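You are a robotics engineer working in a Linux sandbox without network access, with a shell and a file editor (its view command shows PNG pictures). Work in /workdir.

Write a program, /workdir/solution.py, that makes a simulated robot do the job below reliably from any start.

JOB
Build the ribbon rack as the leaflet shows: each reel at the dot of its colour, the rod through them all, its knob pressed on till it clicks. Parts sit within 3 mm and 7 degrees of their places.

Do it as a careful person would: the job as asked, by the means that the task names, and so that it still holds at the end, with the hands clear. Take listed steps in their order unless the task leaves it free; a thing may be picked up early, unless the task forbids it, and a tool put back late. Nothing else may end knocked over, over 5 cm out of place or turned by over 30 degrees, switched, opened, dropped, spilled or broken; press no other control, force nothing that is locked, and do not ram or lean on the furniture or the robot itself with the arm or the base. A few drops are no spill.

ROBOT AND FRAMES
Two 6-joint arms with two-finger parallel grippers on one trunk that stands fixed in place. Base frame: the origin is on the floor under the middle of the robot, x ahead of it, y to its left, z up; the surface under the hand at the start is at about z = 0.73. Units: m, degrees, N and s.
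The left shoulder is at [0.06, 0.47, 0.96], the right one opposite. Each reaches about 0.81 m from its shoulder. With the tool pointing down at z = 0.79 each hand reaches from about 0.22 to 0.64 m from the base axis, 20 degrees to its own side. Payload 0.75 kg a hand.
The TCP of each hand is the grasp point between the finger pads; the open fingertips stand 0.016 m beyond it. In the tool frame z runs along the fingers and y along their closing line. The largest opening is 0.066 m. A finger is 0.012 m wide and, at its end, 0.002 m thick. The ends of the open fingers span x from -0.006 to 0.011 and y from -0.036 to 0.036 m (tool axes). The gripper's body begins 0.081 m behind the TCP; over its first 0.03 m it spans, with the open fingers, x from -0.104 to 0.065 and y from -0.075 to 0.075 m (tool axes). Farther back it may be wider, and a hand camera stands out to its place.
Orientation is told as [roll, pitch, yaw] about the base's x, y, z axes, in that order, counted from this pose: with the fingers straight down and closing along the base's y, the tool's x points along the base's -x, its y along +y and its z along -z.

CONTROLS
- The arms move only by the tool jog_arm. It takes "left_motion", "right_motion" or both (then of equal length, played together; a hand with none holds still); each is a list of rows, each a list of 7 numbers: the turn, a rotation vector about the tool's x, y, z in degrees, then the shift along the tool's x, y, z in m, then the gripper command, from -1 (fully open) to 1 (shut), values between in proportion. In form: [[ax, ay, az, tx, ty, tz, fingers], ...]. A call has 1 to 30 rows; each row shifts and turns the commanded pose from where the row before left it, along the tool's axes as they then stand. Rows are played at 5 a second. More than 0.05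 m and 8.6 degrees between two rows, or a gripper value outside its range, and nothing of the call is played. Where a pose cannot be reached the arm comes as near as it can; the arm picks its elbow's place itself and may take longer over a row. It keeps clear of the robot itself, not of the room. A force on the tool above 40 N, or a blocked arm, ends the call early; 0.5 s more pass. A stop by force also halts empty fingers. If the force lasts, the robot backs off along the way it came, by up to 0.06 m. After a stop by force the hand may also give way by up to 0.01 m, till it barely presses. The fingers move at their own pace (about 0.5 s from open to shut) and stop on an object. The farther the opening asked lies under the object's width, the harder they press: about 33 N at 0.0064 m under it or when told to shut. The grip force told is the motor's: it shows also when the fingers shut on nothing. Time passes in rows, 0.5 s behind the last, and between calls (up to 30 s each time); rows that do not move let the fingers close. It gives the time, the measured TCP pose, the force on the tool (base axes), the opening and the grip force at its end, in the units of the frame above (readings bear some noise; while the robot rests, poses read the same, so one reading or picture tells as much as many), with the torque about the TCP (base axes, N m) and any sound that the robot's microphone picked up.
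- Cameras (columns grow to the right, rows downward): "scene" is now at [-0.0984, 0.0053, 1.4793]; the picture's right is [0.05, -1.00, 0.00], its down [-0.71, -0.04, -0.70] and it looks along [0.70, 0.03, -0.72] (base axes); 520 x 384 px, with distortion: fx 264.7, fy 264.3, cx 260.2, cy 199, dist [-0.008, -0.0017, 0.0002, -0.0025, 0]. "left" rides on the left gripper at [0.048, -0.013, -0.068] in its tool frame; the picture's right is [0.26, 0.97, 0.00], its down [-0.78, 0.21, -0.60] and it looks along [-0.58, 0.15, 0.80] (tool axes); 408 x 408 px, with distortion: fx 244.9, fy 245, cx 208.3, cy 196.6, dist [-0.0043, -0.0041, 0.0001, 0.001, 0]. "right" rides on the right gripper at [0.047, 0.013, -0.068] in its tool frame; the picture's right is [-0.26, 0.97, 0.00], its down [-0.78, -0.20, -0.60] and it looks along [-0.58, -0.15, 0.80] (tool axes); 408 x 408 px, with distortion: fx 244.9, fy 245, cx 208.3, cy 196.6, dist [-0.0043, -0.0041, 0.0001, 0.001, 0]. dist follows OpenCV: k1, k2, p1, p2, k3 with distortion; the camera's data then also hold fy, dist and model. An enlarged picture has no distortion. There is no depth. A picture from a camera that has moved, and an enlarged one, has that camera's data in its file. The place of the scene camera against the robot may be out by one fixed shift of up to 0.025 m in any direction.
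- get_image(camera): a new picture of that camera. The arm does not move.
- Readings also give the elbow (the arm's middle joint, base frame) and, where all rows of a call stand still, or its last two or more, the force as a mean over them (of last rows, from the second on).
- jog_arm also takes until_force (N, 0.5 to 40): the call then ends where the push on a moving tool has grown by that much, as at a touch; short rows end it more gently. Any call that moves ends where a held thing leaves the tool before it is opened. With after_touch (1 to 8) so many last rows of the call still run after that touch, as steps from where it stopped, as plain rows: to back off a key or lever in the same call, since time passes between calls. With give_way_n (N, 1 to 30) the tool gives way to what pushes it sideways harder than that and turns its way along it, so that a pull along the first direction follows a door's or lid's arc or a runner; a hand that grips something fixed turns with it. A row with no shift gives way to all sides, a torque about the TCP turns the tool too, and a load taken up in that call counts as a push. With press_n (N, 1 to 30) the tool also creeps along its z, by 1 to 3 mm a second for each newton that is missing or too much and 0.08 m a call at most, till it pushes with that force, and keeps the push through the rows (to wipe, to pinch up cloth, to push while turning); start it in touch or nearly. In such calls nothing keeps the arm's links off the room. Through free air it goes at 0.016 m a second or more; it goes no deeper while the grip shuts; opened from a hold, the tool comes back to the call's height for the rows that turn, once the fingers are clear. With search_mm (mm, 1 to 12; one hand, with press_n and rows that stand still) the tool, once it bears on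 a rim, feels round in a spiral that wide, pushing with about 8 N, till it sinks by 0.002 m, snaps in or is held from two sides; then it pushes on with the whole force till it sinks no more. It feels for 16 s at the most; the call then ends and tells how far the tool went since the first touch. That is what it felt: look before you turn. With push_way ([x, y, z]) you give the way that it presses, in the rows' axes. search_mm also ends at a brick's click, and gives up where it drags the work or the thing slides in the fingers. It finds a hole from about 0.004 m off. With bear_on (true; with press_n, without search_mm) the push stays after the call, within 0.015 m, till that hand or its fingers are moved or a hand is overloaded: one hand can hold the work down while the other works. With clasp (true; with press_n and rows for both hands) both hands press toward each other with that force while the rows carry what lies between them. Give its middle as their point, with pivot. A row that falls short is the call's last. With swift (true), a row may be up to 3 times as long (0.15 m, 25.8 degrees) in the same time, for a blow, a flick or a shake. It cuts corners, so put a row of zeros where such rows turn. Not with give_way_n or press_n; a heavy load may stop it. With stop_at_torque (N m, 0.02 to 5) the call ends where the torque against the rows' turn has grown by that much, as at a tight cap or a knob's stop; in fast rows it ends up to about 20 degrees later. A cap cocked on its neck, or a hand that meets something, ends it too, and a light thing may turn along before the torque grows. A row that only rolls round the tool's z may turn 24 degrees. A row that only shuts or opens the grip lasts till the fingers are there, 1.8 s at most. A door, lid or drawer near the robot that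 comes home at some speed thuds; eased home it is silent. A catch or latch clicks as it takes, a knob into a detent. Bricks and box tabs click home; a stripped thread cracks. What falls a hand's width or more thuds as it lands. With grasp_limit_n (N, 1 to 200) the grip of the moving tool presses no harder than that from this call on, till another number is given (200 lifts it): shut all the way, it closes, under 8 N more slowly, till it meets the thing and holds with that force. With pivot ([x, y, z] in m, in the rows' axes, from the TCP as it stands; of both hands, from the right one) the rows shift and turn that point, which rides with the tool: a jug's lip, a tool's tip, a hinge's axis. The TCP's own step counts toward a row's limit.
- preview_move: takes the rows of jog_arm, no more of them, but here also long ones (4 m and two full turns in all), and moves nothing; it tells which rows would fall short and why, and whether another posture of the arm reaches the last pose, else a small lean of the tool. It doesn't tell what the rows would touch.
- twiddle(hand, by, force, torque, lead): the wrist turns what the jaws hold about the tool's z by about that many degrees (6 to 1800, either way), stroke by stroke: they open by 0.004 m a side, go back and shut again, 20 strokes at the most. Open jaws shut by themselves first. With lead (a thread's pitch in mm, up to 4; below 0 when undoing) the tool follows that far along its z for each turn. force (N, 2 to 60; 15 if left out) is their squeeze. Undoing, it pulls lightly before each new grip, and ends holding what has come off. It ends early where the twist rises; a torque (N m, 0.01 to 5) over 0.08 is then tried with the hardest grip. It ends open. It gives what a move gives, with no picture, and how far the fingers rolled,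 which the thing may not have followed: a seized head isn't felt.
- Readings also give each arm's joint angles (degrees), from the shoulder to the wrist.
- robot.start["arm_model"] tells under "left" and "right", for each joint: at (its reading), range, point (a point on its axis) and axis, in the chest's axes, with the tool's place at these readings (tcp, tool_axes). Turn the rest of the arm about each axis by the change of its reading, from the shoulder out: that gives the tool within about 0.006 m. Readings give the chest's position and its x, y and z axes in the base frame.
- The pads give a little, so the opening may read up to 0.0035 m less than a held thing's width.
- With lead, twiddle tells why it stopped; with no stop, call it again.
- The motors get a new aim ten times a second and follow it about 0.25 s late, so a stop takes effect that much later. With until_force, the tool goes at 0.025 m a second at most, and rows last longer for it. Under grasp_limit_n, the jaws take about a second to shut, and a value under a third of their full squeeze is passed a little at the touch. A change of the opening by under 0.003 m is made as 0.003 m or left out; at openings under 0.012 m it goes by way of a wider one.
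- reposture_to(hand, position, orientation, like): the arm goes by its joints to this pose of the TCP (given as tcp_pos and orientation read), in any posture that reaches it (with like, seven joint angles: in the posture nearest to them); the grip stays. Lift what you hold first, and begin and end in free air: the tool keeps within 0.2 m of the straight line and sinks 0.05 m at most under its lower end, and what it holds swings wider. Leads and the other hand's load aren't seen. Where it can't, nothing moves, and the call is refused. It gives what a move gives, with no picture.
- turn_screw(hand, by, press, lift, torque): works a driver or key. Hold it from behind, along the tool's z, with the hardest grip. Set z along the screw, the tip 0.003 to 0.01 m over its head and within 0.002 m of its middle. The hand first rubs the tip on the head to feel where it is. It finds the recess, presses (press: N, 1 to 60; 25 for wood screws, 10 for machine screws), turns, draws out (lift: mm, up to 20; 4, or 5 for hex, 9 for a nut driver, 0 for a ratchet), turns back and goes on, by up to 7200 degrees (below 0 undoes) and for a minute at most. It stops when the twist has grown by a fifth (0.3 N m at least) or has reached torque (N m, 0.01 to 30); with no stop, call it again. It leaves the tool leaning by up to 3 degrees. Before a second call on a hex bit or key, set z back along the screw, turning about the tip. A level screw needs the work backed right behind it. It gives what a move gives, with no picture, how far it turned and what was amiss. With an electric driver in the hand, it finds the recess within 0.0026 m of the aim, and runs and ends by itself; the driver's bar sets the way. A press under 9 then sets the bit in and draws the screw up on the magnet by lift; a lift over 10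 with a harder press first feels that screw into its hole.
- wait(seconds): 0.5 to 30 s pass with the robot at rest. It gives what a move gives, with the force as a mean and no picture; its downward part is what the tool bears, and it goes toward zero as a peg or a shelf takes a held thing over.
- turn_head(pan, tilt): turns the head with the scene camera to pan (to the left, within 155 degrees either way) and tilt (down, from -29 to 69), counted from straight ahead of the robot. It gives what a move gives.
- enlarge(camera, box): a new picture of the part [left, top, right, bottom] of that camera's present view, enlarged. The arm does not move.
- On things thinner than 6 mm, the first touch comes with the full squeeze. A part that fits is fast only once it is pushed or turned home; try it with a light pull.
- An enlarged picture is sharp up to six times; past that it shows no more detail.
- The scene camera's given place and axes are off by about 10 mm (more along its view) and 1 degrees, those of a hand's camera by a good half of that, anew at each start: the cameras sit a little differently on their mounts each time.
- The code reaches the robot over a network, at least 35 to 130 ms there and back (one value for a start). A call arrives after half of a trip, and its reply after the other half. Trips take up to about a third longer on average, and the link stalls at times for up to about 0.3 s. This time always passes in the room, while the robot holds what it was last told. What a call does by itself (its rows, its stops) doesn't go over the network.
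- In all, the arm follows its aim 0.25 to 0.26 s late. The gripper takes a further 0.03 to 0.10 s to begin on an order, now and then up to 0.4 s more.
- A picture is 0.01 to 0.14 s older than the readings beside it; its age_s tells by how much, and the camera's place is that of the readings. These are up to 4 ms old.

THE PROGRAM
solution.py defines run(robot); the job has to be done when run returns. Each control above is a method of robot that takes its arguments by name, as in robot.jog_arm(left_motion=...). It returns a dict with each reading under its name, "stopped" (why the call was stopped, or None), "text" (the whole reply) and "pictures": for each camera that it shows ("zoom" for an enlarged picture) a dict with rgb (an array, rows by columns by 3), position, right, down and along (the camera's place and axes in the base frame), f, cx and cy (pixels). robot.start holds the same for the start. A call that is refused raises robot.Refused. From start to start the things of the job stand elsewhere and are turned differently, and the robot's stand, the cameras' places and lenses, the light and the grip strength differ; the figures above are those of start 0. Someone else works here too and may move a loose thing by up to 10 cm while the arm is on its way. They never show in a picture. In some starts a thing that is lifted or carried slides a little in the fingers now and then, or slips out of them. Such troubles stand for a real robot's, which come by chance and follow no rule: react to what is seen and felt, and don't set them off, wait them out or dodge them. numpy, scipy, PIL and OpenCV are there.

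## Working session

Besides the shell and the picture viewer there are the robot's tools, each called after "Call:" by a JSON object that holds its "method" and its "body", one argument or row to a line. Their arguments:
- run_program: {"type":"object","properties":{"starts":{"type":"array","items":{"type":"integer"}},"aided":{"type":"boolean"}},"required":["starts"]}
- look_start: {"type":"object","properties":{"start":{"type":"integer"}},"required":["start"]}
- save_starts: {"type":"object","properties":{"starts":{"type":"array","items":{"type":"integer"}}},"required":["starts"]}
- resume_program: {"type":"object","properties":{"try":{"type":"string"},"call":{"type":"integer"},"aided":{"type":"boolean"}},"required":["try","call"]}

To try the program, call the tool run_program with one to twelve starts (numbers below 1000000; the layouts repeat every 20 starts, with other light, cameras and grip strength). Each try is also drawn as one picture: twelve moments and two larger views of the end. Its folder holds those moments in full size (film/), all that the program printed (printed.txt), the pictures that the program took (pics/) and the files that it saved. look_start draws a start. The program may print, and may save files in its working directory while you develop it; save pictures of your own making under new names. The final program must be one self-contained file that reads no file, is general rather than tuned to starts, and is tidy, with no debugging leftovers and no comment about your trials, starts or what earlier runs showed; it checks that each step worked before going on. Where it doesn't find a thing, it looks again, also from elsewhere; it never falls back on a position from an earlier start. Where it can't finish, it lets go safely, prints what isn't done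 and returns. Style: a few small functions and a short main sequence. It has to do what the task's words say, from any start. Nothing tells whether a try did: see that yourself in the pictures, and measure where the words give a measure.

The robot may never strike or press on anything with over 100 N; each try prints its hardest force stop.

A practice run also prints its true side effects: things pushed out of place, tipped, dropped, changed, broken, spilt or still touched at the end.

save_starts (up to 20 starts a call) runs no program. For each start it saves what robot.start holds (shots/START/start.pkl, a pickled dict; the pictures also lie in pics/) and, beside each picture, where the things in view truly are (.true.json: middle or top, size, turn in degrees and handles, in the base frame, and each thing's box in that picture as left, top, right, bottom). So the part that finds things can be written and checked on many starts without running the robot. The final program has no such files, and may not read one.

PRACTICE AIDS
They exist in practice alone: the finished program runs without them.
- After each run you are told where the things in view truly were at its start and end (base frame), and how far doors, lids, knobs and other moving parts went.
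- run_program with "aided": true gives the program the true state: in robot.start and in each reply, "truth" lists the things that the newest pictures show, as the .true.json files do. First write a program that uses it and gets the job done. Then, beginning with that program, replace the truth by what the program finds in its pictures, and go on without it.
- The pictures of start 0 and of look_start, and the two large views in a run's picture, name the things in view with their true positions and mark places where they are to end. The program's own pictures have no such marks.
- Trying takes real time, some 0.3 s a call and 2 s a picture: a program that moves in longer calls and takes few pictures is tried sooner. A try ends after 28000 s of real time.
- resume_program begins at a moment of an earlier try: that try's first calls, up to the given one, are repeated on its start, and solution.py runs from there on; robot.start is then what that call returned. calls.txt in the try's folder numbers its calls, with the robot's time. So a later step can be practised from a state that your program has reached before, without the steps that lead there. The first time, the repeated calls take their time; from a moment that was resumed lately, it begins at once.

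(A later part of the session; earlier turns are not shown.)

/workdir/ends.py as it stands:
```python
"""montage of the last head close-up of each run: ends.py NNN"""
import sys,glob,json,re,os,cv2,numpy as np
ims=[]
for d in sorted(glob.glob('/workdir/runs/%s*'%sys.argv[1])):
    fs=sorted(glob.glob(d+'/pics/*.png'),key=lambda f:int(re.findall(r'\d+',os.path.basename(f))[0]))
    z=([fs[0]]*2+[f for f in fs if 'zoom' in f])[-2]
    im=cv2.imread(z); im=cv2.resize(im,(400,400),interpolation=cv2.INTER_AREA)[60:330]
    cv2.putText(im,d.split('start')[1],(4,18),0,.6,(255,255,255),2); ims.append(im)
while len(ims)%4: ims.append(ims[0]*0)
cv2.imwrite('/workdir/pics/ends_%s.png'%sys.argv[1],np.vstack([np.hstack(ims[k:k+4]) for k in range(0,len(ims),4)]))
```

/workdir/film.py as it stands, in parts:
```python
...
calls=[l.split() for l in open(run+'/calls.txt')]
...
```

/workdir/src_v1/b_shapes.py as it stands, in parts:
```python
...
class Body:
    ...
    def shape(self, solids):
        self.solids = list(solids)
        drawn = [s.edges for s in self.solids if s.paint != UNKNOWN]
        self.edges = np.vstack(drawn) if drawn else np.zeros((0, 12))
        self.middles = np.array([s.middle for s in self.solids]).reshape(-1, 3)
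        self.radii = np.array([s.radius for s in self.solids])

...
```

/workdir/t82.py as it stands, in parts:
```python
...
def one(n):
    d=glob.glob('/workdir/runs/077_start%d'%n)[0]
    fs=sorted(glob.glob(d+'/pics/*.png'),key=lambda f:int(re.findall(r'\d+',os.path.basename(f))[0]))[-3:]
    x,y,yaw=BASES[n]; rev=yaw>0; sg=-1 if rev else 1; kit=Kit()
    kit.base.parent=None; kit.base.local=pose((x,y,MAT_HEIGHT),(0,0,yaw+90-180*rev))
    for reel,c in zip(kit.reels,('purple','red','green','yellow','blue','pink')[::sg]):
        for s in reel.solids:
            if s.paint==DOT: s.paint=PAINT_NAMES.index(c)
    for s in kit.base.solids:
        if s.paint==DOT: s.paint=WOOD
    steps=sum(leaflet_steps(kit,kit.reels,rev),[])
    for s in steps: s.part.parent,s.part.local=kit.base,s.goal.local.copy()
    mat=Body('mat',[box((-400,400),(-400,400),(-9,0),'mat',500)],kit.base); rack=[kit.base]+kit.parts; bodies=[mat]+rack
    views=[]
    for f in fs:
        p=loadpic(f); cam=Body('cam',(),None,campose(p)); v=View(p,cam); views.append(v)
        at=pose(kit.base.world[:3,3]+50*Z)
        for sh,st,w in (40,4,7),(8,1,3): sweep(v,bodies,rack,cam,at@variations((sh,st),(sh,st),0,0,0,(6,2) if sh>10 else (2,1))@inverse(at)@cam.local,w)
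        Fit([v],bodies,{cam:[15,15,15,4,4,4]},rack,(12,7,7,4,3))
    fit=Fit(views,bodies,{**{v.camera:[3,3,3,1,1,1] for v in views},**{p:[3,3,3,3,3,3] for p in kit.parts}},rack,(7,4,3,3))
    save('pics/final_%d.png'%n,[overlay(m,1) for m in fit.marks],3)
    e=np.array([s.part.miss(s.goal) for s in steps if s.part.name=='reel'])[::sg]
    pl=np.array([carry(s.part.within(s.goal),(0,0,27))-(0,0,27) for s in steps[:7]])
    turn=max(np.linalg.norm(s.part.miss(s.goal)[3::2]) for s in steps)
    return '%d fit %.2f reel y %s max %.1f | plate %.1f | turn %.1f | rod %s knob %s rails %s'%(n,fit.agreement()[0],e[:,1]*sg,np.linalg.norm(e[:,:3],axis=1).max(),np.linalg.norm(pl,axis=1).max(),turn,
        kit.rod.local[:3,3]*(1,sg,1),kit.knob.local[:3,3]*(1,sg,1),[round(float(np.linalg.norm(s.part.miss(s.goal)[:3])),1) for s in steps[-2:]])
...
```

```bash
cd /workdir; cat runs/079_*/printed.txt | wc -c; python3 ends.py 079; cmp solution.py clean_077.py && echo same
python3 - <<'E'
import glob,re
for d in sorted(glob.glob('/workdir/runs/079_*')):
    c=[l.split() for l in open(d+'/calls.txt')]; names=[x[3] for x in c if len(x)>3]
    hits=[c[i][0]+'@'+c[i][1] for i in range(len(names)-8) if names[i:i+8]==['get_image']+['enlarge']*3+['get_image']+['enlarge']*3]
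    print(d[-3:],len(c),hits)
E
python3 - <<'E'
s=open('/workdir/t82.py').read()
import re
s=re.sub(r'BASES=\{.*?\}','BASES={640:(534,14,-90),641:(462,-6,90),643:(519,-134,89),644:(434,14,-93),645:(486,4,-88),646:(478,-46,-90),647:(479,-61,-90),648:(528,-9,-90),649:(519,73,-86),651:(530,-114,-91),652:(468,29,-94),659:(532,75,95)}',s,1,re.S).replace('077_start','079_start')
open('/workdir/t86.py','w').write(s)
E
OMP_NUM_THREADS=1 python3 t86.py 2>&1 | cut -c1-200; cat film.py
```

```text
0
same
640 951 []
641 1138 []
643 1106 []
644 936 []
645 938 []
646 980 []
647 937 []
648 1038 []
649 1064 ['1004@1381.6']
651 954 []
652 1000 []
659 1064 []
640 fit 0.78 reel y [-0.37 -0.22 -1.6  -0.87 -1.04  0.07] max 1.7 | plate 0.8 | turn 0.9 | rod [-0.76 -1.09 59.16] knob [ -0.4  116.28  58.99] rails [1.4, 0.6]
641 fit 0.57 reel y [ 0.72  0.04 -0.76  0.07  1.05 -0.24] max 1.8 | plate 1.3 | turn 2.0 | rod [ 0.18 -0.97 59.62] knob [  0.41 116.85  58.68] rails [1.0, 0.9]
643 fit 0.71 reel y [ 2.4  -1.15  0.6   0.05 -1.12 -1.22] max 2.5 | plate 2.6 | turn 1.8 | rod [-0.36 -1.3  59.48] knob [  0.4  116.53  59.17] rails [0.7, 2.0]
644 fit 0.62 reel y [ 1.49  0.02 -0.49  0.33 -1.95 -0.9 ] max 2.0 | plate 1.3 | turn 1.4 | rod [-0.01 -1.47 59.1 ] knob [ -0.41 116.21  58.85] rails [1.1, 1.4]
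645 fit 0.61 reel y [ 2.59 -0.52 -1.17 -1.37 -0.43 -1.5 ] max 2.7 | plate 2.8 | turn 1.1 | rod [-0.4  -1.17 59.29] knob [ -1.11 116.26  59.21] rails [1.4, 1.7]
646 fit 0.59 reel y [ 0.12  0.71 -1.52  0.    0.41 -0.22] max 1.9 | plate 1.7 | turn 0.7 | rod [-0.02 -0.97 59.07] knob [ -0.18 116.79  59.28] rails [1.5, 1.4]
647 fit 0.81 reel y [ 1.65  0.28 -0.93  0.09 -0.25  0.38] max 1.9 | plate 1.1 | turn 1.4 | rod [-0.32 -1.22 59.32] knob [  0.25 116.55  59.48] rails [1.6, 1.2]
648 fit 0.62 reel y [ 2.18  0.29  1.28 -0.68  0.15 -0.54] max 2.3 | plate 1.1 | turn 1.3 | rod [-0.29 -1.26 58.74] knob [ -0.7  116.34  59.31] rails [1.0, 0.6]
649 fit 0.80 reel y [ 1.51 -1.34  1.86 -0.36  0.77  0.11] max 2.0 | plate 0.8 | turn 1.2 | rod [ 0.06 -1.   59.72] knob [  1.04 116.65  59.33] rails [1.2, 2.2]
651 fit 0.79 reel y [ 2.    0.33  0.07 -0.32  0.43 -1.32] max 2.2 | plate 1.0 | turn 0.8 | rod [-0.07 -0.57 59.39] knob [  0.06 116.95  59.37] rails [1.1, 1.2]
652 fit 0.81 reel y [ 0.77  0.72 -1.34 -0.18 -0.13 -0.51] max 1.3 | plate 0.9 | turn 1.2 | rod [-0.16 -0.81 59.51] knob [  0.09 117.01  59.17] rails [0.6, 1.7]
659 fit 0.70 reel y [-0.25 -0.21 -0.18  0.98  0.16  0.96] max 1.4 | plate 1.4 | turn 1.1 | rod [-0.24 -1.44 58.71] knob [  0.05 116.24  59.34] rails [1.4, 0.8]
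"""film.py RUN t0 t1 [every] [kind]: the program's pictures between two robot times, labelled"""
import sys,glob,re,os,cv2,numpy as np
run=glob.glob(f'/workdir/runs/{sys.argv[1]}*')[0]; t0,t1=map(float,sys.argv[2:4]); every=int(sys.argv[4]) if len(sys.argv)>4 else 1; kind=sys.argv[5] if len(sys.argv)>5 else ''
calls=[l.split() for l in open(run+'/calls.txt')]
shots=[(int(c[0]),float(c[1])) for c in calls if len(c)>3 and c[3] in('get_image','enlarge')]
fs=sorted(glob.glob(run+'/pics/*.png'),key=lambda f:int(re.findall(r'\d+',os.path.basename(f))[0]))
fs=fs[len(fs)-len(shots):]
sel=[(c,t,f) for (c,t),f in zip(shots,fs) if t0<=t<=t1 and kind in os.path.basename(f)][::every][:48]
S=int(os.environ.get('S',200)); cols=1600//S; M=np.zeros((S*((len(sel)+cols-1)//cols),S*cols,3),np.uint8)
for k,(c,t,f) in enumerate(sel):
    im=cv2.imread(f); s=S/max(im.shape[:2]); im=cv2.resize(im,None,fx=s,fy=s,interpolation=cv2.INTER_AREA)[:S,:S]
    cv2.putText(im,f'c{c} {t:.0f}s {os.path.basename(f)[:-4]}',(2,12),0,0.38,(0,255,255),1,cv2.LINE_AA)
    M[k//cols*S:k//cols*S+im.shape[0],k%cols*S:k%cols*S+im.shape[1]]=im
cv2.imwrite('/workdir/pics/film.png',M); print(len(fs),len(shots),len(sel))<stdin>:3: DeprecationWarning: 'count' is passed as positional argument
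```

View /workdir/pics/ends_079.png

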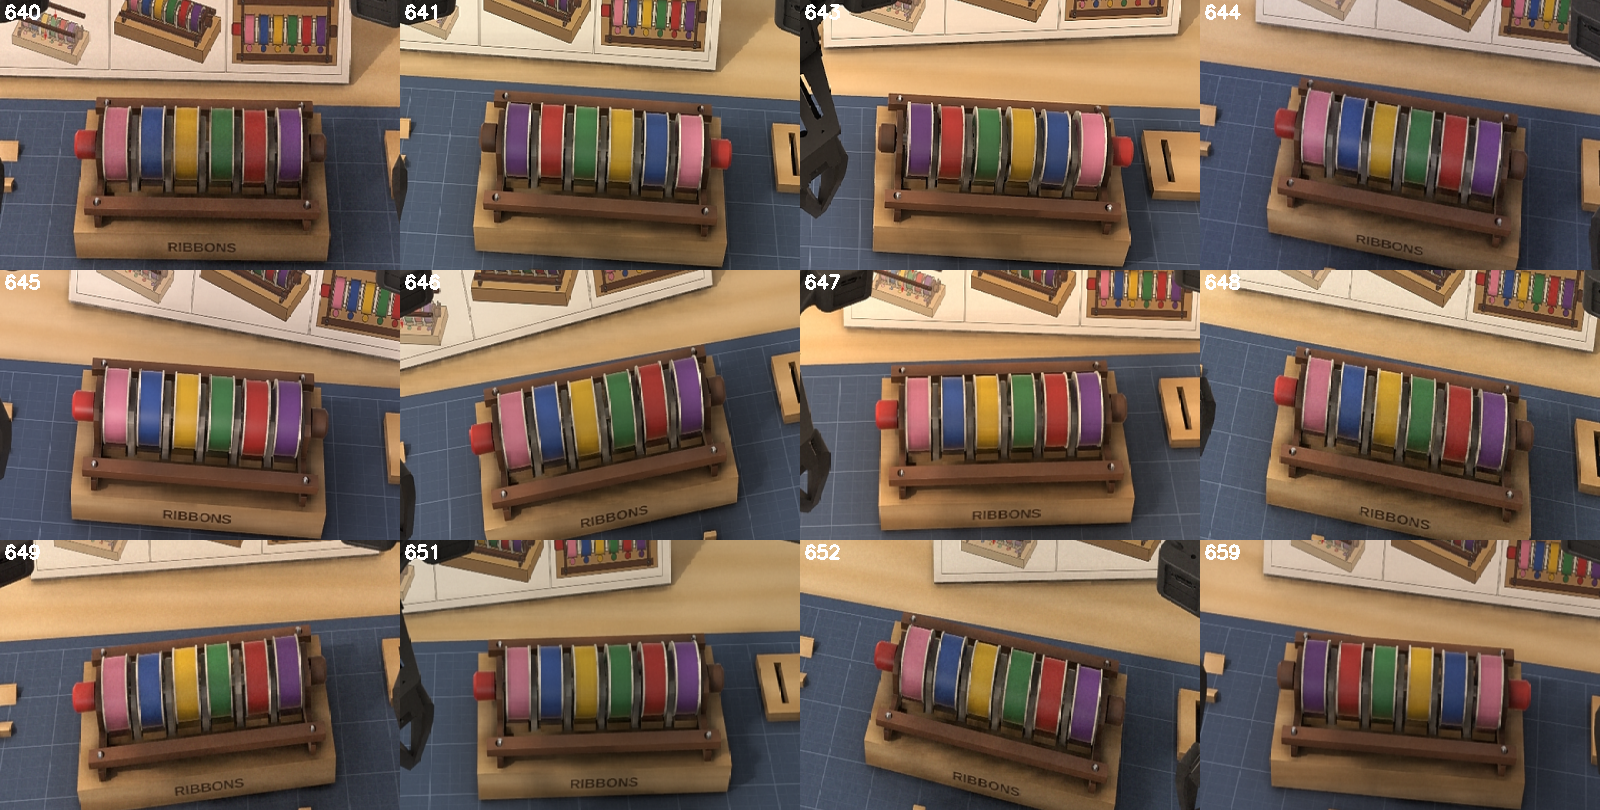

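```bash
cd /workdir && cat > t87.py <<'E'
import glob,re,os,cv2,numpy as np
rows=[]
for run,call in (('077_start601',358),('077_start601',1087),('077_start603',1032),('077_start615',433),('079_start649',1004)):
    d='/workdir/runs/'+run
    calls=[l.split() for l in open(d+'/calls.txt')]
    shots=[(int(c[0]),float(c[1])) for c in calls if len(c)>3 and c[3] in('get_image','enlarge')]
    fs=sorted(glob.glob(d+'/pics/*.png'),key=lambda f:int(re.findall(r'\d+',os.path.basename(f))[0])); fs=fs[len(fs)-len(shots):]
    k=[c for c,t in shots].index(call); row=[]
    for j in (k-5,k-4,k-3,k-2,k+1,k+5):
        im=cv2.imread(fs[j]); s=266/min(im.shape[:2]); im=cv2.resize(im,None,fx=s,fy=s,interpolation=cv2.INTER_AREA); o=(im.shape[1]-266)//2; im=im[:266,o:o+266].copy()
        cv2.putText(im,f'{run[-3:]} c{shots[j][0]} {shots[j][1]:.0f}s {os.path.basename(fs[j])[:-4]}',(2,12),0,0.42,(0,255,255),1,cv2.LINE_AA); row.append(im)
    rows.append(np.hstack(row))
cv2.imwrite('/workdir/pics/searches.png',np.vstack(rows))
E
python3 t87.py
```

```text
(no output)
```

View /workdir/pics/searches.png

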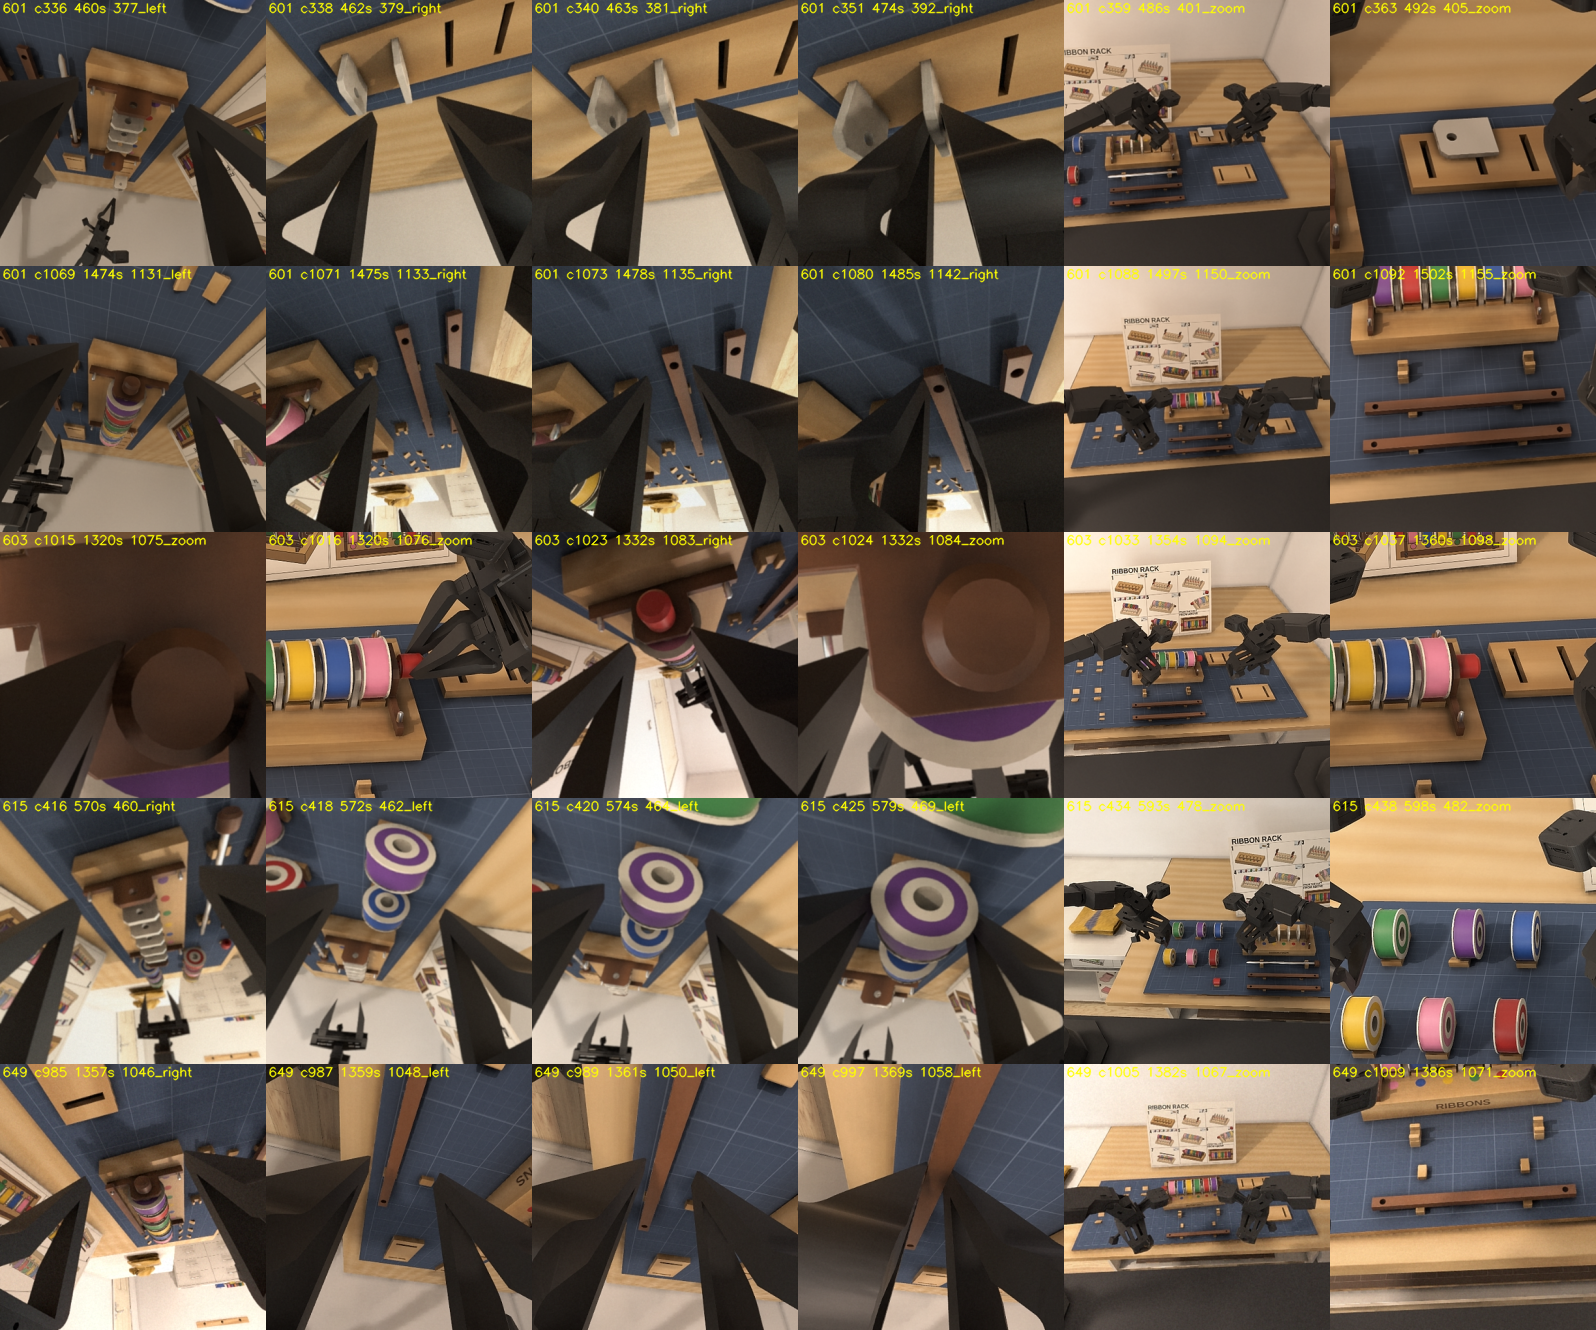

